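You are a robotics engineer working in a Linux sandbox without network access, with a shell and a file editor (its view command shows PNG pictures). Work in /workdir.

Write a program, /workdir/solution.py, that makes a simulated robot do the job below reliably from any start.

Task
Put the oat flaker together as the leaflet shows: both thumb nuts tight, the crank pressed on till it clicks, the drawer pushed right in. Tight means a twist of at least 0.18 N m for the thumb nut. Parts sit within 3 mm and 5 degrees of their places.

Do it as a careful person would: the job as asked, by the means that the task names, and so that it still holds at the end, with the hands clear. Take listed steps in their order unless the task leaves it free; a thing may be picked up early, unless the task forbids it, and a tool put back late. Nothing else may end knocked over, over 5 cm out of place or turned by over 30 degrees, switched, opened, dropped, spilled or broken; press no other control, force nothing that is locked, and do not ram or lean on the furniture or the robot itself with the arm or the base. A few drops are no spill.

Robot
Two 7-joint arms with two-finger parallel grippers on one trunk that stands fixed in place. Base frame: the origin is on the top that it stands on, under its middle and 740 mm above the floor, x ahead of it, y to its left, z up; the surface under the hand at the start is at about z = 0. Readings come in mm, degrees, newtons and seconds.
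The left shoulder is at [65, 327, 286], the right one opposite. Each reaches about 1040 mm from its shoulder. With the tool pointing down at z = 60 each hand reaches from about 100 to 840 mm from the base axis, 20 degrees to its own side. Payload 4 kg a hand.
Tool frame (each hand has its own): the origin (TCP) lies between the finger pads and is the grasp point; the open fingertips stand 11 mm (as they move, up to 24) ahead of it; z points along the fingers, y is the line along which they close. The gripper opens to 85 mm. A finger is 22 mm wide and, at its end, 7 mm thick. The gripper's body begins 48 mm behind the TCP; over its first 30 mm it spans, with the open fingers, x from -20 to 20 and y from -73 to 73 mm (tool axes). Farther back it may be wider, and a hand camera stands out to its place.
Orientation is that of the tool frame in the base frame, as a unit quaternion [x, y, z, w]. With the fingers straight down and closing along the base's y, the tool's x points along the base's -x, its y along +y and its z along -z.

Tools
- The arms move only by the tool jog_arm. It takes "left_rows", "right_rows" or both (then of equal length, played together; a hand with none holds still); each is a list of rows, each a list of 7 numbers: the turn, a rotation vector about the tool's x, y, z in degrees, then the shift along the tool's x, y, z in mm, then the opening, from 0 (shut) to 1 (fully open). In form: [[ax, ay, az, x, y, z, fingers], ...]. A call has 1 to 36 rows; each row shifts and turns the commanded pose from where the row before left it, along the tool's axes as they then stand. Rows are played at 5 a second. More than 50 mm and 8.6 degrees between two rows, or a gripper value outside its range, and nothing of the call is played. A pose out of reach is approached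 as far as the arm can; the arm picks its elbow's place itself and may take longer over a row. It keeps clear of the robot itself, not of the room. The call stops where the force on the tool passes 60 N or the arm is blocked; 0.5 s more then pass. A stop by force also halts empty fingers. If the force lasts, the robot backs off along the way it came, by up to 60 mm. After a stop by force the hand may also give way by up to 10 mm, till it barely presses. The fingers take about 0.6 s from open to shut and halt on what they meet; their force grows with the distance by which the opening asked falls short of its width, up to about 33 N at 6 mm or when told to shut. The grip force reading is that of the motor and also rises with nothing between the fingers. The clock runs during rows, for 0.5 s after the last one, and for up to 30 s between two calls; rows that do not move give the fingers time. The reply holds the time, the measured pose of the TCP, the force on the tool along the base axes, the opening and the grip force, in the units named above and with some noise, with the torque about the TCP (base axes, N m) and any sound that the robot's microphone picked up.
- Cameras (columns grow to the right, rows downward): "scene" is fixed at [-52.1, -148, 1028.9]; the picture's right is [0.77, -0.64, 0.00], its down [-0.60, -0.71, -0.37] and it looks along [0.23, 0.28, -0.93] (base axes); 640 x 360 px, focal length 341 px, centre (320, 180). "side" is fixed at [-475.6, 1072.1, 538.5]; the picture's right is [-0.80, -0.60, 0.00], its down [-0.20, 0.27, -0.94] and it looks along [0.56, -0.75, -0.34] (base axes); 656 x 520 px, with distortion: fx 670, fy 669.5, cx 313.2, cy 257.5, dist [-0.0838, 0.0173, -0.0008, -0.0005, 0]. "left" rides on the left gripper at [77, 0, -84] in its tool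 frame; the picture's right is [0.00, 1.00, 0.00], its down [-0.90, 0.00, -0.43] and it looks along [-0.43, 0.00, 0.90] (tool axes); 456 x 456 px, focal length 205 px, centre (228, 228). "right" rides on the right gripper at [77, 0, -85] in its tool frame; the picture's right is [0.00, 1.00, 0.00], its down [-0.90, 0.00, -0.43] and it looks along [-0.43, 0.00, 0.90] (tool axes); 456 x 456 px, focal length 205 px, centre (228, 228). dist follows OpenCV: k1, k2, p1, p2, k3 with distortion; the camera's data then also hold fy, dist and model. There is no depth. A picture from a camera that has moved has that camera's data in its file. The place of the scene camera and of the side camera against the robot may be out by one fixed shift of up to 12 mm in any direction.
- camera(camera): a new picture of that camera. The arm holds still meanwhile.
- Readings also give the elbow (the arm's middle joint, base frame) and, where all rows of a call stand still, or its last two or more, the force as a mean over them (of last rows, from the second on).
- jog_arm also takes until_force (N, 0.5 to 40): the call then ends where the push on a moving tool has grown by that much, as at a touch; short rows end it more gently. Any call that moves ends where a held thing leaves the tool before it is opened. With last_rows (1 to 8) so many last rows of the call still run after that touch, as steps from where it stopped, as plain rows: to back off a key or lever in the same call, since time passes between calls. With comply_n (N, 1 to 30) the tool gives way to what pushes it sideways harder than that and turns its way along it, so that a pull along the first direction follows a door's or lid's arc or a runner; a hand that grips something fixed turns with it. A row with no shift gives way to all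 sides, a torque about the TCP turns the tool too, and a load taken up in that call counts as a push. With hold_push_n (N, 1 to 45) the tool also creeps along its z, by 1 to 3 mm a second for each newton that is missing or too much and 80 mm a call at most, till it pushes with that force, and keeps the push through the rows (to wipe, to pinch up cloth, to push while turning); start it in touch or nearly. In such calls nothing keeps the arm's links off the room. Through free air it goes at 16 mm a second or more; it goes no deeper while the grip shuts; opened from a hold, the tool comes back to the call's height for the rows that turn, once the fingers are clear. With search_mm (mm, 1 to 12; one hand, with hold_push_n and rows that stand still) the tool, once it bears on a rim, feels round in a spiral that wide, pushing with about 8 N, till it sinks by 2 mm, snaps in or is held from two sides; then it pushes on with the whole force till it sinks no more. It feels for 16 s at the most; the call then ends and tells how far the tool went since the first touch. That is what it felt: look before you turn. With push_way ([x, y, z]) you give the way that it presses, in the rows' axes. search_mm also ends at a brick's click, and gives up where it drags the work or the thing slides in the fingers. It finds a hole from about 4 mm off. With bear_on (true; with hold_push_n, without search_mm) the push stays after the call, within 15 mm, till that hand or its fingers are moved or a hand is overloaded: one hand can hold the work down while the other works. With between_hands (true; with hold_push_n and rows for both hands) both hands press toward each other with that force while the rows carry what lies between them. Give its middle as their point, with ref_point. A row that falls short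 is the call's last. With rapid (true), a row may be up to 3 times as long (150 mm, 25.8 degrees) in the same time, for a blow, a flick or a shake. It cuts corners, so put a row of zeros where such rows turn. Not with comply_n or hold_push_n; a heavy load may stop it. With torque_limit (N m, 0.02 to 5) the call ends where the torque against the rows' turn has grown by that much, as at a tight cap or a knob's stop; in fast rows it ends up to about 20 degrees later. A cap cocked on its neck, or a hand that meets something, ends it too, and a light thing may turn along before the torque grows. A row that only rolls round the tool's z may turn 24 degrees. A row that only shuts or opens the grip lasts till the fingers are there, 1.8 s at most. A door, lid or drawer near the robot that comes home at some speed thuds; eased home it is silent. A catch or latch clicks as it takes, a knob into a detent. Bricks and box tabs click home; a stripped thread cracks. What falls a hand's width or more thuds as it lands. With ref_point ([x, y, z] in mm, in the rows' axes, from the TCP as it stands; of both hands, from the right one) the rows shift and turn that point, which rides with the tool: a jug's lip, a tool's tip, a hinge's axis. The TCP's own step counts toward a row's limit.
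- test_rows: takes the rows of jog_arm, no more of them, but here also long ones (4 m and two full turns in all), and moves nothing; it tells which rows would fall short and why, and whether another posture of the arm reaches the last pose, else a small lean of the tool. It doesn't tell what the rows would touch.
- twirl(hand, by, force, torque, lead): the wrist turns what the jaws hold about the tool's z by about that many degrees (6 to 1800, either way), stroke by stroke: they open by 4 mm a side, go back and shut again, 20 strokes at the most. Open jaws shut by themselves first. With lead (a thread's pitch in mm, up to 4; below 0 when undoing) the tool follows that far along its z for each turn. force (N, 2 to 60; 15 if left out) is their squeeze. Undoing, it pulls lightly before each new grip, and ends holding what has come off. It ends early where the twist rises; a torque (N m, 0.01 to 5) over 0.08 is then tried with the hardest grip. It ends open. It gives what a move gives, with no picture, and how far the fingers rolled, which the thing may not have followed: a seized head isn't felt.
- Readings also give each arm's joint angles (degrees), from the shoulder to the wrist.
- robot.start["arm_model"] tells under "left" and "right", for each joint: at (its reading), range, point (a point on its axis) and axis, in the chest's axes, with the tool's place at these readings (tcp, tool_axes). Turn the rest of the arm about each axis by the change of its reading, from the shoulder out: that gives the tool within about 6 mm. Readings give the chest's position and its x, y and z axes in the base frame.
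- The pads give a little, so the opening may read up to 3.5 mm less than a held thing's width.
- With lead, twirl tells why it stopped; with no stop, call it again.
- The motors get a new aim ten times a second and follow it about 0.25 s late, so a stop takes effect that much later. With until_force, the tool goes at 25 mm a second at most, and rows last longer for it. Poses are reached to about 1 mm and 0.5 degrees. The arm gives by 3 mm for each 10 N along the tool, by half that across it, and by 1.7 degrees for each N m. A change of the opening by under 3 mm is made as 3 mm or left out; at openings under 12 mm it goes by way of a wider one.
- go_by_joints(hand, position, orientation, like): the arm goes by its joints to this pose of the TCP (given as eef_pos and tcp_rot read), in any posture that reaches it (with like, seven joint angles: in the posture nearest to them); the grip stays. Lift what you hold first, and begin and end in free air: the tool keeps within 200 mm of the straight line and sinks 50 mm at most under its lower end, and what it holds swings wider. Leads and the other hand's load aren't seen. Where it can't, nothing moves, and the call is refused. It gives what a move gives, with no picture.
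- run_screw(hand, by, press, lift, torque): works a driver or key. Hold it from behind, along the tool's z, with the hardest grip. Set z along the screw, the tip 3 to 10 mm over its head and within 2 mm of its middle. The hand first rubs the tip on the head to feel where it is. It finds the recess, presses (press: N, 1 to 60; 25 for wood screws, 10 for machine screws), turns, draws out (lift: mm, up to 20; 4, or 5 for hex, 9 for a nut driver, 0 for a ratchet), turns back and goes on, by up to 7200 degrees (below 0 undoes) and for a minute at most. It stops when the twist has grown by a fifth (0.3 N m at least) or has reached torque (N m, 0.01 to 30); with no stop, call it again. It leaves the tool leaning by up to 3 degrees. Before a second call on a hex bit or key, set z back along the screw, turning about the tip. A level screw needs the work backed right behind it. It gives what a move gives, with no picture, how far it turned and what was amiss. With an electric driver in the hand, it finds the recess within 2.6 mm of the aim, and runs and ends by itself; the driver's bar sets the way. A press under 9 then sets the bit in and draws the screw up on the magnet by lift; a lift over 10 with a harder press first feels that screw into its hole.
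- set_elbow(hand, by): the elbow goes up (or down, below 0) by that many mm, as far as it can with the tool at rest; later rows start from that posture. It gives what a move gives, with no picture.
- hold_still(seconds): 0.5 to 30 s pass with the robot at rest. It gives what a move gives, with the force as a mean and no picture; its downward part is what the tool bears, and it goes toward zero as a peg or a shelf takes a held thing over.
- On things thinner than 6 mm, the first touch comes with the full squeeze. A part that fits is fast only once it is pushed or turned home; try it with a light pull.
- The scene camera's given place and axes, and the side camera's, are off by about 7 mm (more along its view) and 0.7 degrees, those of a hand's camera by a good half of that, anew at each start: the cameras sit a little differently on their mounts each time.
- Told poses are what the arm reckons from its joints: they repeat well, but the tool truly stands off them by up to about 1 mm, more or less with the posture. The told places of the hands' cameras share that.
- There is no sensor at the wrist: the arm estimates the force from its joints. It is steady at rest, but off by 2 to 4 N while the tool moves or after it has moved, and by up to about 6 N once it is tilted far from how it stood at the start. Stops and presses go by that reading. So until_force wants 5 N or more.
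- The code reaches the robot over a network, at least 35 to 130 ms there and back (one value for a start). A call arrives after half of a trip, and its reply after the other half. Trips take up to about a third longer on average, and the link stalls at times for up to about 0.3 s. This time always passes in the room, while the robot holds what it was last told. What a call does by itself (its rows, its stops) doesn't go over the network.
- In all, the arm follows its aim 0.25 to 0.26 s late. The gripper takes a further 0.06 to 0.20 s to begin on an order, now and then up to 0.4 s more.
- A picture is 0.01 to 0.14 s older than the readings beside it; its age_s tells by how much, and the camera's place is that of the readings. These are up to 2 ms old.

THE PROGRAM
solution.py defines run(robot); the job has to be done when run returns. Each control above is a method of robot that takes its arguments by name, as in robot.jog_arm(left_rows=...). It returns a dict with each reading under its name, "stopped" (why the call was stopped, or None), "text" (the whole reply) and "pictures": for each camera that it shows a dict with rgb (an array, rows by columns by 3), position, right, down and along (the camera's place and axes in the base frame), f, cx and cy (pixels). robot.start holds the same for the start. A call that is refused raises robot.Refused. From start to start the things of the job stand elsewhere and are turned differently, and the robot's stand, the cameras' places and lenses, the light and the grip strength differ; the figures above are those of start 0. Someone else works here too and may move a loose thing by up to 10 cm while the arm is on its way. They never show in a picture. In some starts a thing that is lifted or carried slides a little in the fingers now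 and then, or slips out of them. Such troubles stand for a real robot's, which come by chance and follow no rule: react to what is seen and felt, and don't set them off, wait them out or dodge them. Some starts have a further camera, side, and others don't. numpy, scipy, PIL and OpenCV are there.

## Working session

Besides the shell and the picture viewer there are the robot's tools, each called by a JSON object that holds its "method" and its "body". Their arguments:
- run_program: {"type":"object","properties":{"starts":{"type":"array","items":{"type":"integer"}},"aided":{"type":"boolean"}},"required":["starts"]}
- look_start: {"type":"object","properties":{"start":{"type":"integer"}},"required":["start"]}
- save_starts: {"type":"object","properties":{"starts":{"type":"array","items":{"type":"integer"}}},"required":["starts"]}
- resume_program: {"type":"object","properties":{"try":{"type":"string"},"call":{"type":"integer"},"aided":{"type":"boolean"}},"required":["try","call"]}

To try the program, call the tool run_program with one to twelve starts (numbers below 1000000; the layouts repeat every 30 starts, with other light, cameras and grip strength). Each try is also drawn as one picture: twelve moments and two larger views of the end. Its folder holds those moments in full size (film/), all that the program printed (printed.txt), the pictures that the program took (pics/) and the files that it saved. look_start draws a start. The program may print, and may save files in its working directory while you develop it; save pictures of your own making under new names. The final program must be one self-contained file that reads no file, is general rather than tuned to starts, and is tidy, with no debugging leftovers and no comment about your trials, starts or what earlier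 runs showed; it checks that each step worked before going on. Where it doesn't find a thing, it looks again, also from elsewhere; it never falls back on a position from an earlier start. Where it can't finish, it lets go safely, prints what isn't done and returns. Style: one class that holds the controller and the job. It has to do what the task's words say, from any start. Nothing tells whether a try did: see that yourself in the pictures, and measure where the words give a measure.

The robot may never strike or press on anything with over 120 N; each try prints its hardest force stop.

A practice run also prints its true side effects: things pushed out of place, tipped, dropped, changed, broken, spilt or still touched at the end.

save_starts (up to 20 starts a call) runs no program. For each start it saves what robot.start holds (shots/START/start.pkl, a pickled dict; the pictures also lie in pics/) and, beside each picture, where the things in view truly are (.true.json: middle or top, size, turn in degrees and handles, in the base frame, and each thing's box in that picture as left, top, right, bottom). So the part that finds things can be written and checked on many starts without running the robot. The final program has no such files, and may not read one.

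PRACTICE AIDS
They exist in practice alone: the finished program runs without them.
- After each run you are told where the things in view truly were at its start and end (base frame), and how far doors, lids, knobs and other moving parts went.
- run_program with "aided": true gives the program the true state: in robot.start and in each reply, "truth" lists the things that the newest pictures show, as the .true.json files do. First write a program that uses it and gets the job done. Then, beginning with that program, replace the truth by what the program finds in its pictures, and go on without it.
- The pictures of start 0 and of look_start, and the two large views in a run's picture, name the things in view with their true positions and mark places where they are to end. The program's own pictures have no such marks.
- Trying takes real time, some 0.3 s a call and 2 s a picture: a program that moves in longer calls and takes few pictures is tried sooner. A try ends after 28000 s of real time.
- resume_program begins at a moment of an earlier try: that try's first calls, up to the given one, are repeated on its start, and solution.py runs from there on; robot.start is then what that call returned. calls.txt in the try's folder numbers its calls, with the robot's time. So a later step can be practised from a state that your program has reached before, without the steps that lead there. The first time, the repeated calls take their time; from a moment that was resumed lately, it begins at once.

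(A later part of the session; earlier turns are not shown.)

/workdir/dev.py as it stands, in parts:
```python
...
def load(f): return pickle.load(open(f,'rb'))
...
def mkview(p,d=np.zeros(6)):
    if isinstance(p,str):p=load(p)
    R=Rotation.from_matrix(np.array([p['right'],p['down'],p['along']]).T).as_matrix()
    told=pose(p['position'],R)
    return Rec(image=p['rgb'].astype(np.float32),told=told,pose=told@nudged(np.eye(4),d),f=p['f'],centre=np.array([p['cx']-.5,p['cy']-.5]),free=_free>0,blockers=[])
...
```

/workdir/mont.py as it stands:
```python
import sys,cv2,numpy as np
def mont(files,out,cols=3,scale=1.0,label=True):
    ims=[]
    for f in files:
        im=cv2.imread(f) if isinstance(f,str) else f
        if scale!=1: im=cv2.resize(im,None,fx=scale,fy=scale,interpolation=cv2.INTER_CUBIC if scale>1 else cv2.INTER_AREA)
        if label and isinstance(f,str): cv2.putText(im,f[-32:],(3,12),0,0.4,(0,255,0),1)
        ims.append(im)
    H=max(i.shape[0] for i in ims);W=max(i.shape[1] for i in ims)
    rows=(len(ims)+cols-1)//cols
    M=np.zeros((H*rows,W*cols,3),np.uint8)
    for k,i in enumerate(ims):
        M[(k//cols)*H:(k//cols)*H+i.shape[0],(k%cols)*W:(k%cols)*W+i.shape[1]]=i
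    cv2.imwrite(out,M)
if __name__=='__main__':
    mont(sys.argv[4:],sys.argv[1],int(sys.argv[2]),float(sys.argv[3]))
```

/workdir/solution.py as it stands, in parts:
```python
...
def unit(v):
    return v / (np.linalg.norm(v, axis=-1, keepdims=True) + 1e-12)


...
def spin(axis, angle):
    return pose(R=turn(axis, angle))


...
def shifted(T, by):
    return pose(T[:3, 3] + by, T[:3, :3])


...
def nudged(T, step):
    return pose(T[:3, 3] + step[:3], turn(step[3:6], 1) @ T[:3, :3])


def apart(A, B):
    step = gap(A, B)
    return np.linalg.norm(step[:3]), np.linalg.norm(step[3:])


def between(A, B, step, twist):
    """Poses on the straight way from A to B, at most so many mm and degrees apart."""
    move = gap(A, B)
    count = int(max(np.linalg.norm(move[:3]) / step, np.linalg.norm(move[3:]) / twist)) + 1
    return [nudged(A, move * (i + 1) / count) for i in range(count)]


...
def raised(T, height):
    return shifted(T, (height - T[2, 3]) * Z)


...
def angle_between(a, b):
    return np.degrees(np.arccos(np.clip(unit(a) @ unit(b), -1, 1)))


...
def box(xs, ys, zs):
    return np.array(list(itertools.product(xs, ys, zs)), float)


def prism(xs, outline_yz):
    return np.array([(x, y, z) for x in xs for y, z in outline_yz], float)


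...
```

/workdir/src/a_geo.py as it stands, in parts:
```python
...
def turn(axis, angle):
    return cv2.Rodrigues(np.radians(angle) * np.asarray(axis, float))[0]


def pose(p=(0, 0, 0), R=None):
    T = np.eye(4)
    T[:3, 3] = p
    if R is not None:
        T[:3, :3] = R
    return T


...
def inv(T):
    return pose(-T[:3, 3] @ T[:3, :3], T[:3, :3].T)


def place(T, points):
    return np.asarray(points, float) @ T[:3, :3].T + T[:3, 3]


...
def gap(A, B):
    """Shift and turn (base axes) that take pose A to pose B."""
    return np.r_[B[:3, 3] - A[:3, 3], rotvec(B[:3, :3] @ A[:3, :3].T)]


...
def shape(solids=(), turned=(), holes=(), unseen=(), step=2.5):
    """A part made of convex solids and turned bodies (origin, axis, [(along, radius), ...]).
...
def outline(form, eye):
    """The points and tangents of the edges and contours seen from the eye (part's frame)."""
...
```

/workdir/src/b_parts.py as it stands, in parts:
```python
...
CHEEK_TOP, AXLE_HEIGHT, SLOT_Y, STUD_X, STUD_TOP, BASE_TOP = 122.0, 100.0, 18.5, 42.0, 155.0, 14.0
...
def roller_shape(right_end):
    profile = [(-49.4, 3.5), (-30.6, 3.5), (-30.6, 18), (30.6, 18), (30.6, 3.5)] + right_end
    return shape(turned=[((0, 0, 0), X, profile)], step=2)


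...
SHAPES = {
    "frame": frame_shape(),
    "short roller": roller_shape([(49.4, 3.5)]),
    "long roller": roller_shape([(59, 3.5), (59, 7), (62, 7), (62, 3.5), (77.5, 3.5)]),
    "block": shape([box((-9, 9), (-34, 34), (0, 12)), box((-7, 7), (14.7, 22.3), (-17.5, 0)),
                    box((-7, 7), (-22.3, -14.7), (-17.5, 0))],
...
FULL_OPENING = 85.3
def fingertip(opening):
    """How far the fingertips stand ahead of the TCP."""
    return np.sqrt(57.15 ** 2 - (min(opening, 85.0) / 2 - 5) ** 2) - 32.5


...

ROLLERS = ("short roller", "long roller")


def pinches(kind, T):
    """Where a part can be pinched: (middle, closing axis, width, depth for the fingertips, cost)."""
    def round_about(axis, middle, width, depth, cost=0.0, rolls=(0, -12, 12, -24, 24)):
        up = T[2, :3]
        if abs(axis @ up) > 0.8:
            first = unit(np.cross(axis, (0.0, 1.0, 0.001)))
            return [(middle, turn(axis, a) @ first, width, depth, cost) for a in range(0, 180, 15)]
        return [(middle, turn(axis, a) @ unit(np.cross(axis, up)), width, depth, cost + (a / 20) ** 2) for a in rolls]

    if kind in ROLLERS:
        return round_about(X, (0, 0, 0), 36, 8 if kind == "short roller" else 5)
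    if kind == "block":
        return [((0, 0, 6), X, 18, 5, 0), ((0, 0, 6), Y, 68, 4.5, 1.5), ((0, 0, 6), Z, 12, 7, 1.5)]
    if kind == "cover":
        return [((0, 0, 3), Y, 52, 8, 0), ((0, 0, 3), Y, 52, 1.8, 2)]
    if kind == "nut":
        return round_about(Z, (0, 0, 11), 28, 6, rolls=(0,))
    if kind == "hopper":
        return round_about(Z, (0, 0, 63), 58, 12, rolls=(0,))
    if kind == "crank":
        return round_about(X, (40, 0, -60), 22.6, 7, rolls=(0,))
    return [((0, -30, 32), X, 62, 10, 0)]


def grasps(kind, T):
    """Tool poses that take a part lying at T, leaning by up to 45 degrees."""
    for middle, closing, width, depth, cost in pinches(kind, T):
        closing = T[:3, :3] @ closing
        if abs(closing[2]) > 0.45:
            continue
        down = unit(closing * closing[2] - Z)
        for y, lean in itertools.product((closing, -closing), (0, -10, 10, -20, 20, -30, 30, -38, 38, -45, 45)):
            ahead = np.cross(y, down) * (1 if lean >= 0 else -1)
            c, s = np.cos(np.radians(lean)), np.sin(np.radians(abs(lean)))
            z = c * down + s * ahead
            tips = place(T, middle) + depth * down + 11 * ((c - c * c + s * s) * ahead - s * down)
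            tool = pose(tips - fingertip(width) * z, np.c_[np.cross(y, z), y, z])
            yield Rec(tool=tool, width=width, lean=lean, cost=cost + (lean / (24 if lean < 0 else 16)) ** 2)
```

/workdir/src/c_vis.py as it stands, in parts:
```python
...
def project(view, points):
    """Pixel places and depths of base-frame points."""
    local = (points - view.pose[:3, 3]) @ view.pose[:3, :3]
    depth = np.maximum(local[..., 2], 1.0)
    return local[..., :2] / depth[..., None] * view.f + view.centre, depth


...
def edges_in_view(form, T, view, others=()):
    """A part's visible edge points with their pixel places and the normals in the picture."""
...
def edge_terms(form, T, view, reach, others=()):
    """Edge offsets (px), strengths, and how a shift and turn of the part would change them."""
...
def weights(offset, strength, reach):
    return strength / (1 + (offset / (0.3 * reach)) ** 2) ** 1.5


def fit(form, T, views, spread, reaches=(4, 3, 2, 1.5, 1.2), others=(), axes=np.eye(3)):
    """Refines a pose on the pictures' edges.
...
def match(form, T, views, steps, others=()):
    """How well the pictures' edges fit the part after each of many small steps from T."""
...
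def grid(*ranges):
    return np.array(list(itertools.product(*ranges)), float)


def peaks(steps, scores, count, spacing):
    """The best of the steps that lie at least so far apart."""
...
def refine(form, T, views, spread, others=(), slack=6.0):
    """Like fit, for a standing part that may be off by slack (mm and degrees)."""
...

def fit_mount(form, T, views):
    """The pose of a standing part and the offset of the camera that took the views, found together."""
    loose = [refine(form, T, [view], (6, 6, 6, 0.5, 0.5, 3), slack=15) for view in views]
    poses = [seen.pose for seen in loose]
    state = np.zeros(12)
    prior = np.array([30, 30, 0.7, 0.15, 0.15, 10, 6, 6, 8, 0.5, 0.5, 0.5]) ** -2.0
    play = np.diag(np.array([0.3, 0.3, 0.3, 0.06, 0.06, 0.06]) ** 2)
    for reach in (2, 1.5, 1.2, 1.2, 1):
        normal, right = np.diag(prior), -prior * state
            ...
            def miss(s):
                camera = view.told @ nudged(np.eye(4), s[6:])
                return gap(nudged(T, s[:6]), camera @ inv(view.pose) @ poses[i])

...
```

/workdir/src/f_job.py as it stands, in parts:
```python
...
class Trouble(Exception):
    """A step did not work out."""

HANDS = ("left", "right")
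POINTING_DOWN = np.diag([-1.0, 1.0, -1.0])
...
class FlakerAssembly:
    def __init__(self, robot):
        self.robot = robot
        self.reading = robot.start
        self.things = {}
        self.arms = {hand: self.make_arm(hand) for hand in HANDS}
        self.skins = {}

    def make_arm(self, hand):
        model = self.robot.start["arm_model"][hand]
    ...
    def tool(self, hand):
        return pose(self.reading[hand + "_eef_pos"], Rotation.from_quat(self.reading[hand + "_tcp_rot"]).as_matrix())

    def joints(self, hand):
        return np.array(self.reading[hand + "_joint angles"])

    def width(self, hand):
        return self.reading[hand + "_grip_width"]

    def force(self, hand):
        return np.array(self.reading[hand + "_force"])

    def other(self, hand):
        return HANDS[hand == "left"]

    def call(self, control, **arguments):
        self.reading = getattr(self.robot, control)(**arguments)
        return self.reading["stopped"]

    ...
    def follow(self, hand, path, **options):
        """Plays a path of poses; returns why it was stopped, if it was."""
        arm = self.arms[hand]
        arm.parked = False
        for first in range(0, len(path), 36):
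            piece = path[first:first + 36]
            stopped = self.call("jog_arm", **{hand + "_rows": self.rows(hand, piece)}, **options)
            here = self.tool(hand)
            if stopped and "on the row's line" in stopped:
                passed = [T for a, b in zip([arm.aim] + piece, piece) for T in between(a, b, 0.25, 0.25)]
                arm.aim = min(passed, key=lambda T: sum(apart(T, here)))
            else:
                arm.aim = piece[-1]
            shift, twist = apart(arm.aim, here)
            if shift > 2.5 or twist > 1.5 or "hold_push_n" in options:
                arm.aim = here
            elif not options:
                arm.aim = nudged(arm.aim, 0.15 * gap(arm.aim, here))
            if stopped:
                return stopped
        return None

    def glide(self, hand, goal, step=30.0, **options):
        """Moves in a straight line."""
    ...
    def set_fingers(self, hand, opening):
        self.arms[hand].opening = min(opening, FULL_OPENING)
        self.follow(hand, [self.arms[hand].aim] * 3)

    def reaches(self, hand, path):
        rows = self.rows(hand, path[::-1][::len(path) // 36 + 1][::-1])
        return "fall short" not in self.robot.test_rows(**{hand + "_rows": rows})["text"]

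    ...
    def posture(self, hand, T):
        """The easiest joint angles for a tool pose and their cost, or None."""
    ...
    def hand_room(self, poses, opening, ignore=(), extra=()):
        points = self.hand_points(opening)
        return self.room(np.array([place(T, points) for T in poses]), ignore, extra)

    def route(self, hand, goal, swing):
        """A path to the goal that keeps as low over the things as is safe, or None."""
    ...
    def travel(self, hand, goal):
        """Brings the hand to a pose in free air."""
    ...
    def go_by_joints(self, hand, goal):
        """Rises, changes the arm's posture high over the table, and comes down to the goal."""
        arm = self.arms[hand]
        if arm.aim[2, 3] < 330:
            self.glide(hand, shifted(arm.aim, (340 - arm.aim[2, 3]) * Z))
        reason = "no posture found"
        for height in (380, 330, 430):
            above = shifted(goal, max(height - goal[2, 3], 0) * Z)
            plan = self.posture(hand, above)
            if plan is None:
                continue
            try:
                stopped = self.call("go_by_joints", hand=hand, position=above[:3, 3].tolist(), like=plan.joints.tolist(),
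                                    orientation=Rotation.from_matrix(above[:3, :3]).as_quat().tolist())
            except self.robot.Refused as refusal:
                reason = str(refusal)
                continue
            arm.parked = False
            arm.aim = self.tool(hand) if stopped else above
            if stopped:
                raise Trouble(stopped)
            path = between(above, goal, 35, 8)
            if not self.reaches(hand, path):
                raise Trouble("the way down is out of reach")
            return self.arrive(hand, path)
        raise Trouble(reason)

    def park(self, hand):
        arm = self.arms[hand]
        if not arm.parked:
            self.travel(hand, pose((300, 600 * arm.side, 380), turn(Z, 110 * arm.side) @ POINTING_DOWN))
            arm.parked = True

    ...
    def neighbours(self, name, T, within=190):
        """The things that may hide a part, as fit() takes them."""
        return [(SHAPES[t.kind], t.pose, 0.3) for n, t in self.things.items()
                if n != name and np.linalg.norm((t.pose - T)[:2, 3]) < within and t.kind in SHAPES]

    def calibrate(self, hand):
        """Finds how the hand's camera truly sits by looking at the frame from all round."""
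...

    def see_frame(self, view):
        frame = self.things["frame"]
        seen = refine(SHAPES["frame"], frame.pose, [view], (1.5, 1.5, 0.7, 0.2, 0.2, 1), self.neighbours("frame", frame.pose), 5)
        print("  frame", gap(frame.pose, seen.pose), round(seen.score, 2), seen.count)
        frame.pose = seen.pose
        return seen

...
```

View /workdir/tmp/o.png

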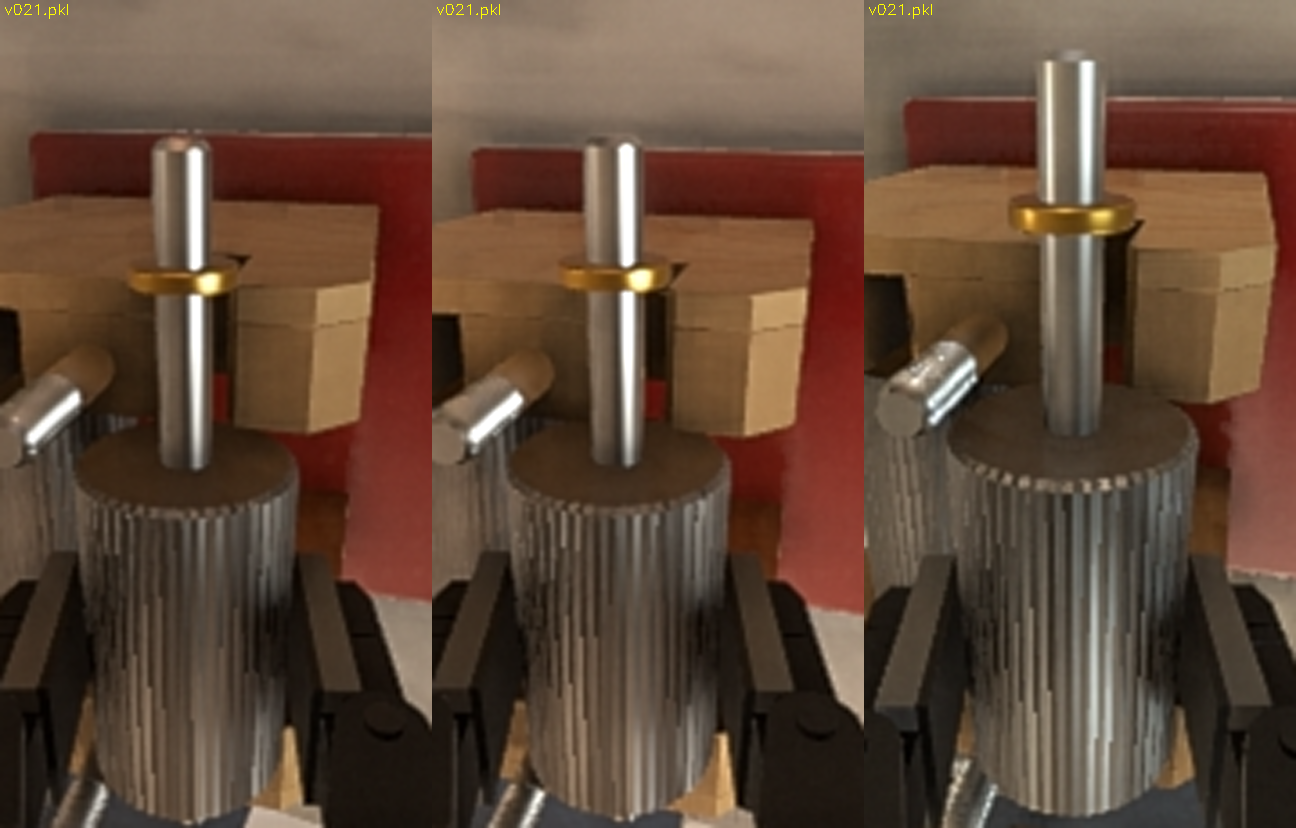

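```bash
cd /workdir && cat > bundle.py <<'E'
from dev import *
import inspect
def lv(f):
    d=load(f);v=Rec(**d['view']);v.image=v.image.astype(np.float32);v.field=None
    th={n:Rec(**t) for n,t in d['things'].items() if t['kind'] in SHAPES}
    if d.get('held'): th[d['held']['name']].pose=v.tool@d['held']['grip']
    return v,th,d
def defaults(f): return {k:p.default for k,p in inspect.signature(f).parameters.items()}
def bundle(make,par,groups,fixed=(),reaches=(2,1.5,1.5,1.2,1,1),sig=1.0):
    """groups: Rec(views,T,spread,axes,which)"""
    names=[k for k in par if k not in fixed];p0=dict(par);par=dict(par);n=len(names)
    for reach in reaches:
        N=np.eye(n)/sig**2;b=np.array([p0[k]-par[k] for k in names])/sig**2;sc=[]
        forms={}
        for g in groups:
            if g.which not in forms: forms[g.which]=[make(which=g.which,**par)]+[make(which=g.which,**{**par,k:par[k]+0.1}) for k in names]
            F=forms[g.which]
            r=fit(F[0],g.T,g.views,g.spread,(reach,reach),g.others,g.axes);g.T=r.pose;sc.append(r.score)
            A=[];O=[];W=[]
            for v in g.views:
                P,uv,nr=edges_in_view(F[0],g.T,v,g.others)
                if len(P)<5: continue
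                off,st,sl=edge_terms(F[0],g.T,v,reach,g.others);J=[]
                for f in F[1:]:
                    P2,t2=outline(f,place(inv(g.T),v.pose[:3,3]));P2=place(g.T,P2)
                    d=np.linalg.norm(P[:,None]-P2[None],axis=2);i=d.argmin(1)
                    j=((project(v,P2[i])[0]-uv)*nr).sum(1)/0.1;j[d.min(1)>0.35]=0;J.append(j)
                A.append(np.c_[np.array(J).T,sl]);O.append(off);W.append(weights(off,st,reach))
            A=np.vstack(A);O=np.concatenate(O);W=np.concatenate(W)/(0.4*reach)**2/len(g.views)**.5/3
            H=A.T*W@A;r=A.T*W@O
            fr=np.kron(np.eye(2),g.axes);H[n:,n:]+=fr@np.diag(np.asarray(g.spread,float)**-2)@fr.T
            K=H[:n,n:]@np.linalg.inv(H[n:,n:]);N+=H[:n,:n]-K@H[n:,:n];b+=r[:n]-K@r[n:]
        st=np.linalg.solve(N,b)
        for k,s in zip(names,st): par[k]+=s
    sd=np.sqrt(np.diag(np.linalg.inv(N)))
    print({k:f'{par[k]:.2f}+-{s:.2f}' for k,s in zip(names,sd)},'score',np.round(sc,2),np.mean(sc).round(3))
    return par
def group(files,name,spread=(3,3,1,.5,.5,3),which=0):
    L=[lv(f) for f in files];th=L[-1][1];T=th[name].pose
    oth=[(SHAPES[t.kind],t.pose,0.3) for n,t in th.items() if n!=name and np.linalg.norm((t.pose-T)[:2,3])<190]
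    held=L[0][2].get('held')
    if held: spread=(2,.5,2,.7,3,.7)
    return Rec(views=[l[0] for l in L],T=T,T0=T,spread=spread,axes=L[0][0].tool[:3,:3] if held else np.eye(3),others=oth,which=which,held=held)
E
cat > b1.py <<'E'
from bundle import *
def roller(which=0,h=30.6,r=17.8,e0=49.3,e1=77.5,c0=59,c1=62,cr=7,sr=3.6,rr=17.6,er=3.2):
    end=[(e0-.5,sr),(e0,er)] if which==0 else [(c0,sr),(c0,cr),(c1,cr),(c1,sr),(e1-.5,sr),(e1,er)]
    return shape(turned=[((0,0,0),X,[(-e0,er),(-e0+.5,sr),(-h,sr),(-h,r),(h,r),(h,sr)]+end)],step=2)
def roller1(which=0,h=30.6,r=17.8,e0=49.3,e1=77.5,c0=59,c1=62,cr=7,sr=3.6):
    end=[(e0,sr)] if which==0 else [(c0,sr),(c0,cr),(c1,cr),(c1,sr),(e1,sr)]
    return shape(turned=[((0,0,0),X,[(-e0,sr),(-h,sr),(-h,r),(h,r),(h,sr)]+end)],step=2)
def groups():
    G=[]
    for R in('runs/007_start3/','runs/008_start3/','runs/009_start7/'):
        f=lambda *a:[R+'v%03d.pkl'%i for i in a]
        G+=[group(f(13,14),'short roller'),group(f(18,19),'long roller',which=1),group(f(13,14),'long roller',which=1),group(f(15),'short roller'),group(f(17),'short roller')]
        if '009' not in R: G+=[group(f(20),'long roller',which=1),group(f(22),'long roller',which=1)]
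    dl=np.load('tmp/d3.npy')[0];V=[mkview(f,dl) for f in sorted(glob.glob('runs/005_start3/rb_*.pkl'))]
    for w,T in((1,pose((279,382.3,28),turn(Z,-90))),(0,pose((339,383,28),turn(Z,-90)))): G.append(Rec(views=V,T=T,T0=T,spread=(3,3,1,.5,.5,3),axes=np.eye(3),others=[],which=w,held=None))
    return G
p=defaults(roller1);p.pop('which');G=groups();bundle(roller1,p,G,reaches=(3,2,2,1.5,1.5,1.2,1,1))
for g in G: print(g.which,bool(g.held),np.kron(np.eye(2),g.axes).T@gap(g.T0,g.T),g.T[2,3].round(2))
E
python b1.py
```

```text
{'h': '30.45+-0.04', 'r': '18.09+-0.02', 'e0': '49.32+-0.10', 'e1': '76.97+-0.10', 'c0': '58.74+-0.10', 'c1': '61.62+-0.09', 'cr': '7.05+-0.16', 'sr': '3.37+-0.03'} score [0.75 0.78 0.75 0.68 0.75 0.67 0.78 0.76 0.76 0.73 0.67 0.73 0.61 0.7  0.68 0.79 0.71 0.67 0.69 0.69 0.66] 0.715
0 False [-0.02  0.27 -0.97  1.58  0.01  0.39] 27.03
1 False [-0.01  0.67 -1.33  1.24  0.01  0.49] 26.67
1 False [-0.12  0.52 -0.76 -0.33 -0.    0.42] 27.24
0 True [-2.67 -0.22  3.31  0.01 -1.64 -0.39] 135.87
0 False [ 0.31  1.29 -0.14  0.78  0.16  0.81] 99.66
1 True [-0.23 -0.76 -0.5  -0.    0.41 -0.3 ] 139.2
1 False [ 0.2  -1.23 -0.95 -0.05 -0.01  0.31] 98.98
0 False [ 0.13  0.23 -0.96  1.48  0.01  0.42] 27.04
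1 False [-0.08  0.66 -1.23  1.35  0.01  0.38] 26.77
1 False [ 0.16  0.35 -0.47 -0.77 -0.    0.67] 27.53
0 True [-1.23  0.01  1.67  0.01 -1.06 -0.8 ] 137.55
0 False [-0.13 -0.96 -0.67 -0.41 -0.08 -0.11] 99.05
1 True [ 0.11 -0.55 -0.03  0.    0.53 -0.46] 139.36
1 False [ 0.93 -0.11 -0.51 -0.72 -0.15 -0.03] 99.45
0 False [-0.08 -0.16 -1.34  1.4   0.15  0.11] 26.66
1 False [-0.46 -0.52 -1.04 -0.44 -0.05  0.33] 26.96
1 False [-0.55 -0.93 -0.41 -0.63 -0.07  0.43] 27.59
0 True [ 0.94 -0.04 -0.13 -0.    0.37 -0.27] 140.6
0 False [ 0.29 -1.63  0.14  0.6   0.04  0.57] 100.0
1 False [ 0.09  0.42 -0.35 -0.73 -0.    0.5 ] 27.65
0 False [ 0.18  0.43 -0.32 -0.39 -0.    0.55] 27.68
```

```bash
cd /workdir && python - <<'E'
s=open('src/b_parts.py').read()
s=s.replace("profile = [(-49.4, 3.5), (-30.6, 3.5), (-30.6, 18), (30.6, 18), (30.6, 3.5)] + right_end","profile = [(-49.3, 3.5), (-30.5, 3.5), (-30.5, 18), (30.5, 18), (30.5, 3.5)] + right_end")
s=s.replace("roller_shape([(49.4, 3.5)])","roller_shape([(49.3, 3.5)])").replace("[(59, 3.5), (59, 7), (62, 7), (62, 3.5), (77.5, 3.5)]","[(58.8, 3.5), (58.8, 7), (61.7, 7), (61.7, 3.5), (77.2, 3.5)]")
s=s.replace("""        return round_about(X, (40, 0, -60), 22.6, 7, rolls=(0,))""","""        return [((19.5, 0, -28), X, 5, 8, 0)]""")
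s=s.replace("(0, -10, 10, -20, 20, -30, 30, -38, 38, -45, 45)","LEANS").replace('ROLLERS = ("short roller", "long roller")','ROLLERS = ("short roller", "long roller")\nLEANS = (0, -10, 10, -20, 20, -30, 30, -36, 36, -45, 45, -54, 54, -60, 60)').replace("leaning by up to 45 degrees","at various leans")
s+='''

# ---------------------------------------------------------------- where the parts go

def seat(name, kind, at, depth, way=-Z, short=0.0, lean=46.0, feel=0.0):
    """A part's place in the frame, which it enters along way over so many mm.

    short: how far before its place it is let go; lean: the most that the tool may lean there;
    feel: how widely to feel for the hole if it does not go in.
    """
    return Rec(name=name, kind=kind, pose=pose(at), depth=depth, way=way, short=short, lean=lean, feel=feel)


SEATS = [
    seat("short roller", "short roller", (0, SLOT_Y, AXLE_HEIGHT), 26),
    seat("long roller", "long roller", (0, -SLOT_Y, AXLE_HEIGHT), 26, short=16),
    seat("left block", "block", (-STUD_X, 0, CHEEK_TOP), 33, feel=2),
    seat("right block", "block", (STUD_X, 0, CHEEK_TOP), 33, feel=2),
    seat("cover", "cover", (0, 0, 134), 21, feel=2),
    seat("left nut", "nut", (-STUD_X, 0, 140), 15, short=13, lean=1, feel=2),
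    seat("right nut", "nut", (STUD_X, 0, 140), 15, short=13, lean=1, feel=2),
    seat("hopper", "hopper", (0, 0, 133), 7, feel=3),
    seat("crank", "crank", (62, -SLOT_Y, AXLE_HEIGHT), 17, way=-X, short=4, feel=3),
    seat("drawer", "drawer", (0, -2.5, BASE_TOP), 90, way=Y, short=52),
]


def variants(kind):
    """The turns of a part on its seat that are just as good, each with a cost."""
    if kind == "short roller":
        return [(spin(X, a) @ spin(Z, b), 0) for a in range(0, 360, 12) for b in (0, 180)]
    if kind == "long roller":
        return [(spin(X, a), 0) for a in range(0, 360, 12)]
    if kind == "block":
        return [(spin(Z, b), 0) for b in (0, 180)]
    if kind == "cover":
        return [(flip @ spin(Z, b), 0) for b in (0, 180) for flip in (np.eye(4), shifted(spin(X, 180), 6 * Z))]
    if kind in ("nut", "hopper"):
        return [(spin(Z, b), 0) for b in range(0, 360, 30)]
    if kind == "crank":
        return [(spin(X, a), abs(a) / 30) for a in range(-130, 131, 10)]
    return [(pose(2 * Z), 0)]
'''
open('src/b_parts.py','w').write(s)

s=open('src/c_vis.py').read()
s=s.replace('''def fit_mount(''','''def fit_in_hand(form, T, view, others=()):
    """Like fit, for a part that may have slid or pivoted between the finger pads."""
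    axes = view.tool[:3, :3]
    slips = grid(np.arange(-8, 8.1), [0], np.arange(-6, 12.1), [0], np.arange(-20, 21, 2), [0])
    steps = slips @ np.kron(np.eye(2), axes.T)
    steps[:, :3] += np.radians(np.cross(steps[:, 3:], T[:3, 3] - view.tool[:3, 3]))
    scores = match(form, T, [view], steps, others)
    fits = [fit(form, nudged(T, step), [view], (1.5, 0.5, 1.5, 0.6, 3, 0.6), (2.5, 2, 1.5, 1.2, 1.2, 1), others, axes)
            for step in [np.zeros(6)] + peaks(steps, scores, 7, 3)]
    return max(fits, key=lambda f: f.score - np.dot(apart(T, f.pose), (0.006, 0.003)))


def fit_mount(''')
open('src/c_vis.py','w').write(s)

s=open('src/f_job.py').read()
s=s.replace('''HANDS = (''','''class Dropped(Trouble):
    """A part has left the fingers."""


HANDS = (''',1)
s=s.replace('''            if stopped:
                return stopped
        return None

    def glide''','''            self.check_grip(hand)
            if stopped:
                return stopped
        return None

    def check_grip(self, hand):
        """Keeps track of a held part, and tells if it is gone."""
        arm = self.arms[hand]
        if arm.held:
            name = arm.held.name
            self.things[name].pose = self.tool(hand) @ arm.held.grip
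            if "left the tool" in (self.reading["stopped"] or "") or self.width(hand) < 0.5 * arm.held.width:
                arm.held = None
                raise Dropped(f"the {name} slipped out of the fingers")

    def glide''')
s=s.replace('''        for height in (380, 330, 430):
            above = shifted(goal, max(height - goal[2, 3], 0) * Z)
''','''        inward = unit((arm.shoulder - goal[:3, 3]) * (X + Y))
        for back, height in itertools.product((0, 100, 200, -100), (380, 330)):
            above = shifted(raised(goal, max(height, goal[2, 3])), back * inward)
''')
s=s.replace('''            if stopped:
                raise Trouble(stopped)
            path = between(above, goal, 35, 8)
            if not self.reaches(hand, path):
''','''            self.check_grip(hand)
            if stopped:
                raise Trouble(stopped)
            path = self.route(hand, goal, 0)
            if not (path and self.reaches(hand, path)):
''')
a=s.index('    def see_frame(')
s=s[:a]+'''    def see_frame(self, views, slack=4.5):
        """Corrects the place of the frame, and with it that of the parts fitted so far."""
        frame = self.things["frame"]
        seen = refine(SHAPES["frame"], frame.pose, views, (1.5, 1.5, 0.7, 0.2, 0.2, 1),
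                      self.neighbours("frame", frame.pose), slack)
        print("  frame", gap(frame.pose, seen.pose), round(seen.score, 2), seen.count)
        shift = seen.pose @ inv(frame.pose)
        for name in ["frame"] + self.fitted:
            self.things[name].pose = shift @ self.things[name].pose
        return seen

    def see_held(self, hand, view):
        """Finds how the part sits in the fingers; tells whether it has slid."""
        held = self.arms[hand].held
        thing = self.things[held.name]
        seen = fit_in_hand(SHAPES[thing.kind], view.tool @ held.grip, view, self.neighbours(held.name, thing.pose))
        grip = inv(view.tool) @ seen.pose
        print("  held", gap(held.grip, grip), round(seen.score, 2), seen.count, self.error(held.name, seen.pose))
        shift, twist = apart(held.grip, grip)
        held.grip, thing.pose = grip, seen.pose
        return shift > 1.2 or twist > 2

    def see_lying(self, name, views):
        thing = self.things[name]
        tilt = 6 if thing.kind == "block" else 0.5
        seen = refine(SHAPES[thing.kind], thing.pose, views, (3, 3, 0.8, tilt, tilt, 3), self.neighbours(name, thing.pose), 6)
        print("  lying", name, gap(thing.pose, seen.pose), round(seen.score, 2), seen.count, self.error(name, seen.pose))
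        thing.pose = seen.pose
        return seen

    # ------------------------------------------------------------ choosing a grasp

    def in_frame(self, T):
        return self.things["frame"].pose @ T

    def way(self, seat):
        return self.things["frame"].pose[:3, :3] @ seat.way

    def plan(self, name, goals, approach, most_lean):
        """The best hand and grasp for bringing a part to one of the goals (pose, cost), or None.

        approach holds the shifts from a goal that the hand passes on its way in.
        """
        thing = self.things[name]
        pairs = []
        for grasp in grasps(thing.kind, thing.pose):
            grasp.relative = inv(thing.pose) @ grasp.tool
            for goal, cost in goals:
                tool = goal @ grasp.relative
                lean = angle_between(tool[:3, 2], -Z)
                if lean <= most_lean:
                    pairs.append((cost + grasp.cost + (lean / 30) ** 2, grasp, goal, tool))
        known, best = {}, None

        def effort(hand, T):
            key = hand, (T[:3] * (9, 9, 9, 0.2)).round().astype(int).tobytes()
            if key not in known:
                known[key] = self.posture(hand, T)
            return known[key]

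        for base_cost, grasp, goal, tool in sorted(pairs, key=lambda pair: pair[0]):
            if best and base_cost > best.cost:
                break
            for hand in HANDS:
                stops = grasp.tool, shifted(grasp.tool, 110 * Z), shifted(tool, approach[0]), shifted(tool, approach[-1])
                if not all(effort(hand, T) for T in stops):
                    continue
                take, put = effort(hand, stops[0]), effort(hand, stops[2])
                across = max(0, -self.arms[hand].side * grasp.tool[1, 3]) / 120
                cost = base_cost + take.cost + put.cost + across + abs(take.joints - put.joints).max() / 150
                if best and cost > best.cost:
                    continue
                if grasp.opening is None:
                    grasp.opening = self.approach_opening(name, grasp)
                if grasp.opening and self.hand_room([shifted(tool, by) for by in approach], grasp.width + 5, (name,)) > 0.8:
                    best = Rec(cost=cost, hand=hand, grasp=grasp, goal=goal)
        return best

    def approach_opening(self, name, grasp):
        """The widest useful opening with which the hand gets down to a grasp, or 0."""
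        if self.hand_room([grasp.tool], grasp.width, (name,)) > 0.8:
            for spare in (22, 15, 9):
                opening = min(grasp.width + spare, FULL_OPENING)
                if self.hand_room([shifted(grasp.tool, d * Z) for d in (0, 15, 35)], opening) > 1.5:
                    return opening
        return 0

    def plan_fitting(self, seat):
        goals = [(self.in_frame(seat.pose @ S), cost) for S, cost in variants(seat.kind)]
        approach = [-d * self.way(seat) for d in np.linspace(seat.short, seat.depth + 20, 4)]
        return self.plan(seat.name, goals, approach, seat.lean)

    # ------------------------------------------------------------ picking and fitting

    def pick(self, name, option):
        hand, grasp = option.hand, option.grasp
        arm, thing = self.arms[hand], self.things[name]
        self.park(self.other(hand))
        if arm.opening < FULL_OPENING:
            self.set_fingers(hand, FULL_OPENING)
        rise = 35 + np.ptp(place(thing.pose, SHAPES[thing.kind].corners)[:, 2]) / 2
        self.travel(hand, shifted(grasp.tool, (rise + 40) * Z))
        views = [self.snap(hand)]
        self.glide(hand, shifted(grasp.tool, rise * Z))
        views.append(self.snap(hand))
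        self.see_lying(name, views)
        tool = thing.pose @ grasp.relative
        if thing.kind == "nut":
            tool = pose(tool[:3, 3], grasp.tool[:3, :3])
        arm.opening = grasp.opening
        self.follow(hand, between(arm.aim, shifted(tool, rise * Z), 5, 3) + [shifted(tool, rise * Z)] * 2)
        stopped = self.glide(hand, tool, 5, until_force=9)
        if stopped:
            raise Trouble(stopped)
        self.set_fingers(hand, 0)
        print("picked", name, hand, "lean", grasp.lean, "width", self.width(hand), self.reading[hand + "_grasp_force"], self.joints(hand))
        arm.held = Rec(name=name, grip=inv(self.tool(hand)) @ thing.pose, width=self.width(hand))
        arm.held.grip[1, 3] = inv(grasp.relative)[1, 3]
        self.glide(hand, shifted(arm.aim, 16 * Z), 6)

    def line_up(self, hand, seat, variant):
        """Holds the part just off its seat and corrects its place by sight; returns the seated tool pose."""
        arm, way = self.arms[hand], self.way(seat)

        def hover(distance):
            return shifted(self.in_frame(variant) @ inv(arm.held.grip), -(seat.depth + distance) * way)

        if apart(arm.aim, hover(15))[0] > 30:
            self.travel(hand, hover(15))
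        for look in range(4):
            view = self.snap(hand)
            slid = self.see_held(hand, view)
            self.see_frame([view])
            self.glide(hand, hover(6), 6)
            if look and not slid:
                break
        return hover(-seat.depth)

    def left_to_go(self, hand, tool, way):
        return (tool - self.tool(hand))[:3, 3] @ way

    def insert(self, hand, seat, variant):
        """Brings the held part into its seat, looking again after each miss."""
        arm = self.arms[hand]
        for aside in (0, 0, 1.2, -1.2, 0):
            way = self.way(seat)
            tool = self.line_up(hand, seat, variant)
            tool = shifted(tool, aside * unit(tool[:3, 0] - (tool[:3, 0] @ way) * way))
            beyond = -seat.short if seat.kind in ("long roller", "drawer") else 3
            enough = seat.short + min(3.5, 0.5 * (seat.depth - seat.short))
            self.glide(hand, shifted(tool, -self.left_to_go(hand, tool, way) * way), 3)
            stopped = self.glide(hand, shifted(tool, beyond * way), 2.5, until_force=7)
            print("  insert left", round(self.left_to_go(hand, tool, way), 1), "off", gap(tool, self.tool(hand)), self.force(hand), bool(stopped), self.sound())
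            if self.left_to_go(hand, tool, way) > enough and seat.feel:
                self.follow(hand, [arm.aim] * 3, hold_push_n=7, search_mm=seat.feel, push_way=(way @ arm.aim[:3, :3]).tolist())
                print("  search:", self.reading["stopped"], gap(tool, self.tool(hand)), self.force(hand), self.sound())
            if self.left_to_go(hand, tool, way) < enough:
                return
            self.glide(hand, shifted(arm.aim, (self.left_to_go(hand, tool, way) - seat.depth - 8) * way), 4)
        raise Trouble(f"the {seat.name} does not go in")

    def release(self, hand, spare=6, rise=45):
        arm = self.arms[hand]
        width, arm.held = arm.held.width, None
        self.set_fingers(hand, max(width + spare, 13))
        self.glide(hand, shifted(arm.aim, rise * Z), 10)

    def push_pose(self, hand, point, way):
        """The pose in which the edge of the shut fingertips meets a point, for a level push along way."""
        aside = np.cross(Z, way)
        options = []
        for lean, swing, facing in itertools.product((15, 25, 35, 45, 55, 65), (0, -20, 20, -40, 40), (1, -1)):
            R = turn(way, swing) @ turn(aside, -lean) @ np.c_[facing * way, -facing * aside, -Z]
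            T = pose(point - R @ (11 * facing, 0, fingertip(0)), R)
            plans = [self.posture(hand, shifted(T, by)) for by in (8 * way, -25 * way, 90 * Z - 25 * way)]
            if all(plans) and self.hand_room([shifted(T, -d * way) for d in (9, 25)], 0) > 5:
                options.append((plans[0].cost + ((lean - 45) / 25) ** 2 + (swing / 25) ** 2, T))
        if not options:
            raise Trouble(f"the {hand} hand has no room to push")
        return min(options, key=lambda option: option[0])[1]

    def ready_to_push(self, hand, point, way):
        """Brings the shut fingers to 12 mm before a point; returns the pose that touches it."""
        T = self.push_pose(hand, point, way)
        self.set_fingers(hand, 0)
        self.travel(hand, shifted(T, -12 * way))
        return T

    def fit_part(self, seat):
        option = self.plan_fitting(seat)
        if option is None:
            raise Trouble("no grasp for " + seat.name)
        hand = option.hand
        variant = inv(self.things["frame"].pose) @ option.goal
        print("== plan", seat.name, hand, "cost", round(option.cost, 1), "lean", option.grasp.lean, "z", (option.goal @ option.grasp.relative)[:3, 2])
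        self.pick(seat.name, option)
        self.insert(hand, seat, variant)
        return hand, variant
'''
s=s.replace("        self.skins = {}\n","        self.skins = {}\n        self.fitted = []\n")
s=s.replace('''    def other(self, hand):''','''    def sound(self):
        return [line for line in self.reading["text"].splitlines() if "sound" in line or "hear" in line or "click" in line]

    def other(self, hand):''')
open('src/f_job.py','w').write(s)
s=open('src/b_parts.py').read()
s=s.replace("yield Rec(tool=tool, width=width, lean=lean, cost=","yield Rec(tool=tool, width=width, lean=lean, opening=None,\n                      cost=")
open('src/b_parts.py','w').write(s)
E
cat > tail_common.py <<'E'


import pickle,traceback
np.set_printoptions(precision=2,suppress=True,linewidth=200)
SHAPES.setdefault('leaflet',shape([prism((-210,210),[(-96,0),(96,0),(96,265),(92,265)])],step=8))
SHAPES.setdefault('board',shape([box((-110,110),(-100,100),(0,8))],step=6))
KIND={'oat flaker frame':'frame','bearing block':'block','roller cover':'cover','oat hopper':'hopper','oat drawer':'drawer','thumb nut':'nut','flaker crank':'crank','oat flaker leaflet':'leaflet','hopper board':'board','roller board':'board'}
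def from_truth(truth):
    out={}
    for t in truth:
        n=t['name']
        if 'size' not in t: continue
        T=pose(t['centre'],turn(Z,t['yaw']))
        k=KIND.get(n,n)
        if k not in SHAPES: continue
        if k=='frame': T=T@pose((0,20,-78))
        if k=='short roller': T=T@spin(Z,-90)
        if k=='long roller': T=T@spin(Z,-90)@pose((-14.3,0,0))
        if k=='block': T=T@(spin(Y,180) if t['tilt']>170 else np.eye(4))@pose((0,0,2.7))
        if k=='cover': T=T@pose((0,0,-3))
        if k=='hopper': T=T@pose((0,0,-39))
        if k=='nut': T=T@pose((0,0,-8.7))
        if k=='drawer': T=T@pose((0,10,-23))
        if k=='crank': T=T@spin(Z,5)@pose((-34.5,-29,0))@spin(X,90)
        if k in('leaflet','board'): T[2,3]=0
        name=n if k=='board' else k
        if k in('block','nut'): name=('left ' if 'left '+k not in out else 'right ')+k
        out[name]=Rec(kind=k,pose=T)
    return out
CENTRE={'frame':(0,-20,78),'long roller':(14.5,0,0),'block':(0,0,-3),'cover':(0,0,3),'hopper':(0,0,39),'nut':(0,0,8.7),'drawer':(0,-10,23),'crank':(33,0,-30)}
def instrument(j,dump=True):
    robot=j.robot;cam=robot.camera;last={}
    def camera(**k):
        r=cam(**k);last['truth']=r.get('truth');return r
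    robot.camera=camera
    snap=j.snap;cnt=[0]
    def s2(hand):
        v=snap(hand);cnt[0]+=1
        if dump: pickle.dump(dict(view=vars(v)|dict(image=v.image.astype(np.uint8)),things={n:vars(t) for n,t in j.things.items()},hand=hand,held=j.arms[hand].held and vars(j.arms[hand].held),truth=last['truth']),open(f'v{cnt[0]:03d}.pkl','wb'))
        return v
    j.snap=s2
    def error(name,T):
        k=j.things[name].kind;c=place(T,CENTRE.get(k,(0,0,0)))
        ts=[t for t in last.get('truth') or [] if KIND.get(t['name'],t['name'])==k and 'centre' in t]
        if not ts: return f'[v{cnt[0]}]'
        t=min(ts,key=lambda t:np.linalg.norm(c-t['centre']))
        return f"[v{cnt[0]}] err {(c-t['centre']).round(1)} tilt {angle_between(T[:3,0 if k in ROLLERS+('crank',) else 2],Z):.1f}/{t['tilt']}"
    j.error=error;j.last=last
E
cat > tail_aided.py <<'E'
def run(robot):
    j=FlakerAssembly(robot); j.things=from_truth(robot.start['truth']); instrument(j)
    for h in('right','left'): j.calibrate(h)
    for s in SEATS[:6]:
        hand,variant=j.fit_part(s)
        if s.kind=='nut':
            print('  at',j.tool(hand)[:3,3],j.joints(hand))
            for i in range(4):
                j.call('twirl',hand=hand,by=720,lead=1.25,torque=0.25)
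                print(j.reading['stopped'],j.reading['text'].split('clock')[0],j.tool(hand)[:3,3],j.joints(hand),j.reading['clock'])
            print(j.reading['text'][:1500])
            j.arms[hand].aim=j.tool(hand)
        j.release(hand,5)
        j.things[s.name].pose=j.in_frame(variant);j.fitted.append(s.name)
        j.set_fingers(hand,85.3);v=j.snap(hand);j.see_frame([v]);j.see_lying(s.name,[v])
E
cat > build.sh <<'E'
#!/bin/bash
cd /workdir; cat src/[a-f]_*.py tail_common.py $1 > solution.py; python -m py_compile solution.py
E
./build.sh tail_aided.py
cat > t1.py <<'E'
from bundle import *
for R,ids in(('runs/007_start3/',(15,16,20,21,25,26,30,31)),('runs/008_start3/',(15,16,20,21,25,26)),('runs/009_start7/',(15,16,20,21,25,26,30,31))):
    for k,i in enumerate(ids):
        v,th,d=lv(R+'v%03d.pkl'%i);n=d['held']['name']
        if k%2==0: g0=d['held']['grip']
        T=v.tool@g0;t=time.time()
        r=fit_in_hand(SHAPES[th[n].kind],T,v,[(SHAPES[t_.kind],t_.pose,.3) for m,t_ in th.items() if m!=n and np.linalg.norm((t_.pose-T)[:2,3])<190])
        print(R[5:8],i,n,gap(g0,inv(v.tool)@r.pose),round(r.score,2),round(time.time()-t,1))
E
python t1.py
```

```text
007 15 short roller [-2.55 -0.27  3.11  0.   -1.44 -0.38] 0.69 0.4
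007 16 short roller [-2.48 -0.54  3.83 -0.   -1.71 -0.31] 0.69 0.3
007 20 long roller [-0.41 -0.64 -0.41  0.    0.3  -0.28] 0.64 0.4
007 21 long roller [-0.91 -0.41  0.56  0.   -1.75 -0.48] 0.63 0.3
007 25 block 1 [-0.5  -0.13  0.5   0.26  0.06  0.27] 0.85 0.2
007 26 block 1 [-0.78  0.16  0.21  0.2  -0.52  0.06] 0.77 0.2
007 30 block 2 [-0.11 -0.09 -0.04  0.09 -0.02 -0.25] 0.87 0.2
007 31 block 2 [-0.21  0.17  0.22 -0.07 -0.19 -0.22] 0.93 0.3
008 15 short roller [-1.25 -0.03  1.64  0.   -1.05 -0.72] 0.68 0.3
008 16 short roller [-0.85  0.    1.01  0.    0.99  0.05] 0.59 0.3
008 20 long roller [-0.41 -0.12  0.84  0.   -1.25  0.59] 0.63 0.3
008 21 long roller [-0.58  0.04  1.07 -0.01 -1.26  0.61] 0.61 0.3
008 25 block 1 [ 0.15 -0.1   3.51 -0.07 -0.16  0.14] 0.8 0.2
008 26 block 1 [-0.23 -0.18  3.79  0.08  0.14  0.03] 0.74 0.2
009 15 short roller [ 0.99 -0.07 -0.29  0.    0.51 -0.2 ] 0.69 0.3
009 16 short roller [ 0.52  0.09  0.04 -0.    0.27 -0.19] 0.58 0.4
009 20 long roller [ 4.29 -0.18 -0.57  0.   -0.09  0.48] 0.66 0.3
009 21 long roller [ 4.2  -0.22 -1.24  0.02  2.35  0.58] 0.61 0.3
009 25 block 1 [-0.06  0.02  2.15 -0.19  0.26 -0.09] 0.72 0.2
009 26 block 1 [-0.76  0.13  2.61 -0.11 -0.3  -0.08] 0.74 0.2
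009 30 block 2 [-0.42 -0.27  3.94  0.03 -0.82 -0.08] 0.87 0.2
009 31 block 2 [-0.35 -0.16  3.91 -0.02 -0.8   0.08] 0.9 0.2
```

{"method": "run_program", "body": {"starts": [7], "aided": true}}

```text
start 7: the program crashed; ended at 139 s after 98 calls; force stops 0; side effects: flaker block is still touched; picture: runs/010_start7/film.png
truly, at the start (base frame, mm): oat flaker frame middle [316.0, 51.0, 78.0], turned -87.0 degrees; short roller middle [347.0, 337.0, 28.0], turned 6.0 degrees; long roller middle [289.0, 317.0, 28.0], turned 6.0 degrees; bearing block middle [240.0, 197.0, 23.0], turned 89.0 degrees; bearing block middle [383.0, 232.0, 23.0], turned -72.0 degrees; roller cover middle [227.0, 315.0, 21.0], turned -84.0 degrees; oat hopper middle [427.0, -70.0, 39.0], turned 94.0 degrees; oat drawer middle [291.0, -403.0, 31.0], turned -174.0 degrees; thumb nut middle [274.0, -294.0, 17.0], turned -84.0 degrees; thumb nut middle [334.0, -288.0, 17.0], turned -84.0 degrees; flaker crank middle [392.0, -395.0, 19.0], turned -89.0 degrees; oat flaker leaflet middle [583.0, 204.0, 133.0], turned -85.0 degrees; hopper board middle [342.0, -362.0, 9.0], turned -84.0 degrees; roller board middle [293.0, 286.0, 16.0], turned -84.0 degrees
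truly, at the end (base frame, mm): oat flaker frame middle [316.0, 51.0, 78.0], turned -87.0 degrees; short roller middle [355.0, 53.0, 100.0], turned 3.0 degrees; long roller middle [318.0, 37.0, 100.0], turned 3.0 degrees; bearing block middle [241.0, 174.0, 23.0], turned 89.0 degrees; bearing block middle [385.0, 206.0, 23.0], turned -73.0 degrees; roller cover middle [230.0, 291.0, 21.0], turned -85.0 degrees; oat hopper middle [427.0, -70.0, 39.0], turned 94.0 degrees; oat drawer middle [291.0, -403.0, 31.0], turned -174.0 degrees; thumb nut middle [274.0, -294.0, 17.0], turned -84.0 degrees; thumb nut middle [334.0, -288.0, 17.0], turned -84.0 degrees; flaker crank middle [392.0, -395.0, 19.0], turned -89.0 degrees; roller board middle [295.0, 261.0, 16.0], turned -85.0 degrees; oat flaker leaflet middle [583.0, 204.0, 133.0], turned -85.0 degrees; hopper board middle [342.0, -362.0, 9.0], turned -84.0 degrees
5199 6
== plan short roller left cost 0.6 lean 0 z [ 0.  0. -1.]
  lying short roller [-0.31 -0.03 -0.48  0.15  0.02  0.28] 0.74 383 [v14] err [-0.3 -0.  -0.5] tilt 90.2/90
picked short roller left lean 0 width 35.5 32.2 [  1.1  28.7   3.6 135.8  -6.4  15.6  92.3]
  held [-0.29 -0.02  0.21 -0.    0.83 -0.13] 0.67 142 [v15] err [-0.9 -0.  -0.8] tilt 89.0/90
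  frame [ 0.12 -0.08  0.01  0.01 -0.07 -0.07] 0.75 464
  held [ 0.29  0.13  0.32  0.   -0.06  0.17] 0.61 141 [v16] err [-1.   0.4 -0.3] tilt 90.1/91
  frame [-0.22 -0.12 -0.13 -0.03 -0.01  0.01] 0.73 469
  insert left -0.4 off [ 0.43  0.33 -0.43 -0.39  0.16  0.1 ] [-0.2  0.7 -0.9] True []
  frame [ 0.17 -0.15  0.1  -0.05  0.03  0.06] 0.74 762
  lying short roller [ 0.41 -0.8   0.6   0.26  0.02  0.4 ] 0.7 126 [v17] err [-0.2 -0.8  0.3] tilt 90.2/90
== plan long roller left cost 1.2 lean 0 z [ 0.21  0.01 -0.98]
  lying long roller [-0.65 -0.28 -1.02 -0.44 -0.05  0.43] 0.76 498 [v19] err [-0.5 -0.5 -0.9] tilt 89.6/90
picked long roller left lean 0 width 35.5 32.0 [  3.5  30.    7.7 134.7 -10.5  28.   96.9]
  held [ 3.57  0.44 -0.43  0.    0.52  0.13] 0.64 191 [v20] err [-0.4  0.3 -0.1] tilt 89.2/90
  frame [-0.21  0.55  0.05  0.04  0.04  0.08] 0.77 355
  held [ 0.34 -0.14  0.06  0.    0.02  0.03] 0.63 193 [v21] err [-0.6  0.  -0.2] tilt 89.8/90
  frame [-0.06 -0.33 -0.1  -0.01  0.05 -0.06] 0.76 351
  insert left 15.6 off [-0.09 -0.28 15.63  0.22 -0.01 -0.17] [ 0.7 -0.1 -1.9] False []
  frame [ 0.23  0.07  0.19  0.01 -0.05 -0.03] 0.73 626
  lying long roller [ 0.01  0.16 -0.63 -0.27 -0.02  0.39] 0.7 185 [v22] err [ 0.5 -0.4 -0.8] tilt 89.7/90
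== plan left block left cost 1.3 lean -10 z [-0.17 -0.01 -0.98]
  lying left block [ 1.96 -6.21  0.08 -4.38  1.6   0.93] 0.3 337 [v24] err [ 0.9 17.6 -0.2] tilt 4.7/0
Traceback (most recent call last):
  File "solution.py", line 1153, in run
    hand,variant=j.fit_part(s)
                 ~~~~~~~~~~^^^
  File "solution.py", line 1098, in fit_part
    self.pick(seat.name, option)
    ~~~~~~~~~^^^^^^^^^^^^^^^^^^^
  File "solution.py", line 1016, in pick
    raise Trouble(stopped)
<run_path>.Trouble: stopped in row 10 (left hand): the force on the tool changed by as much as was asked; the commanded pose now lies on the row's line, as far along as the tool got
```

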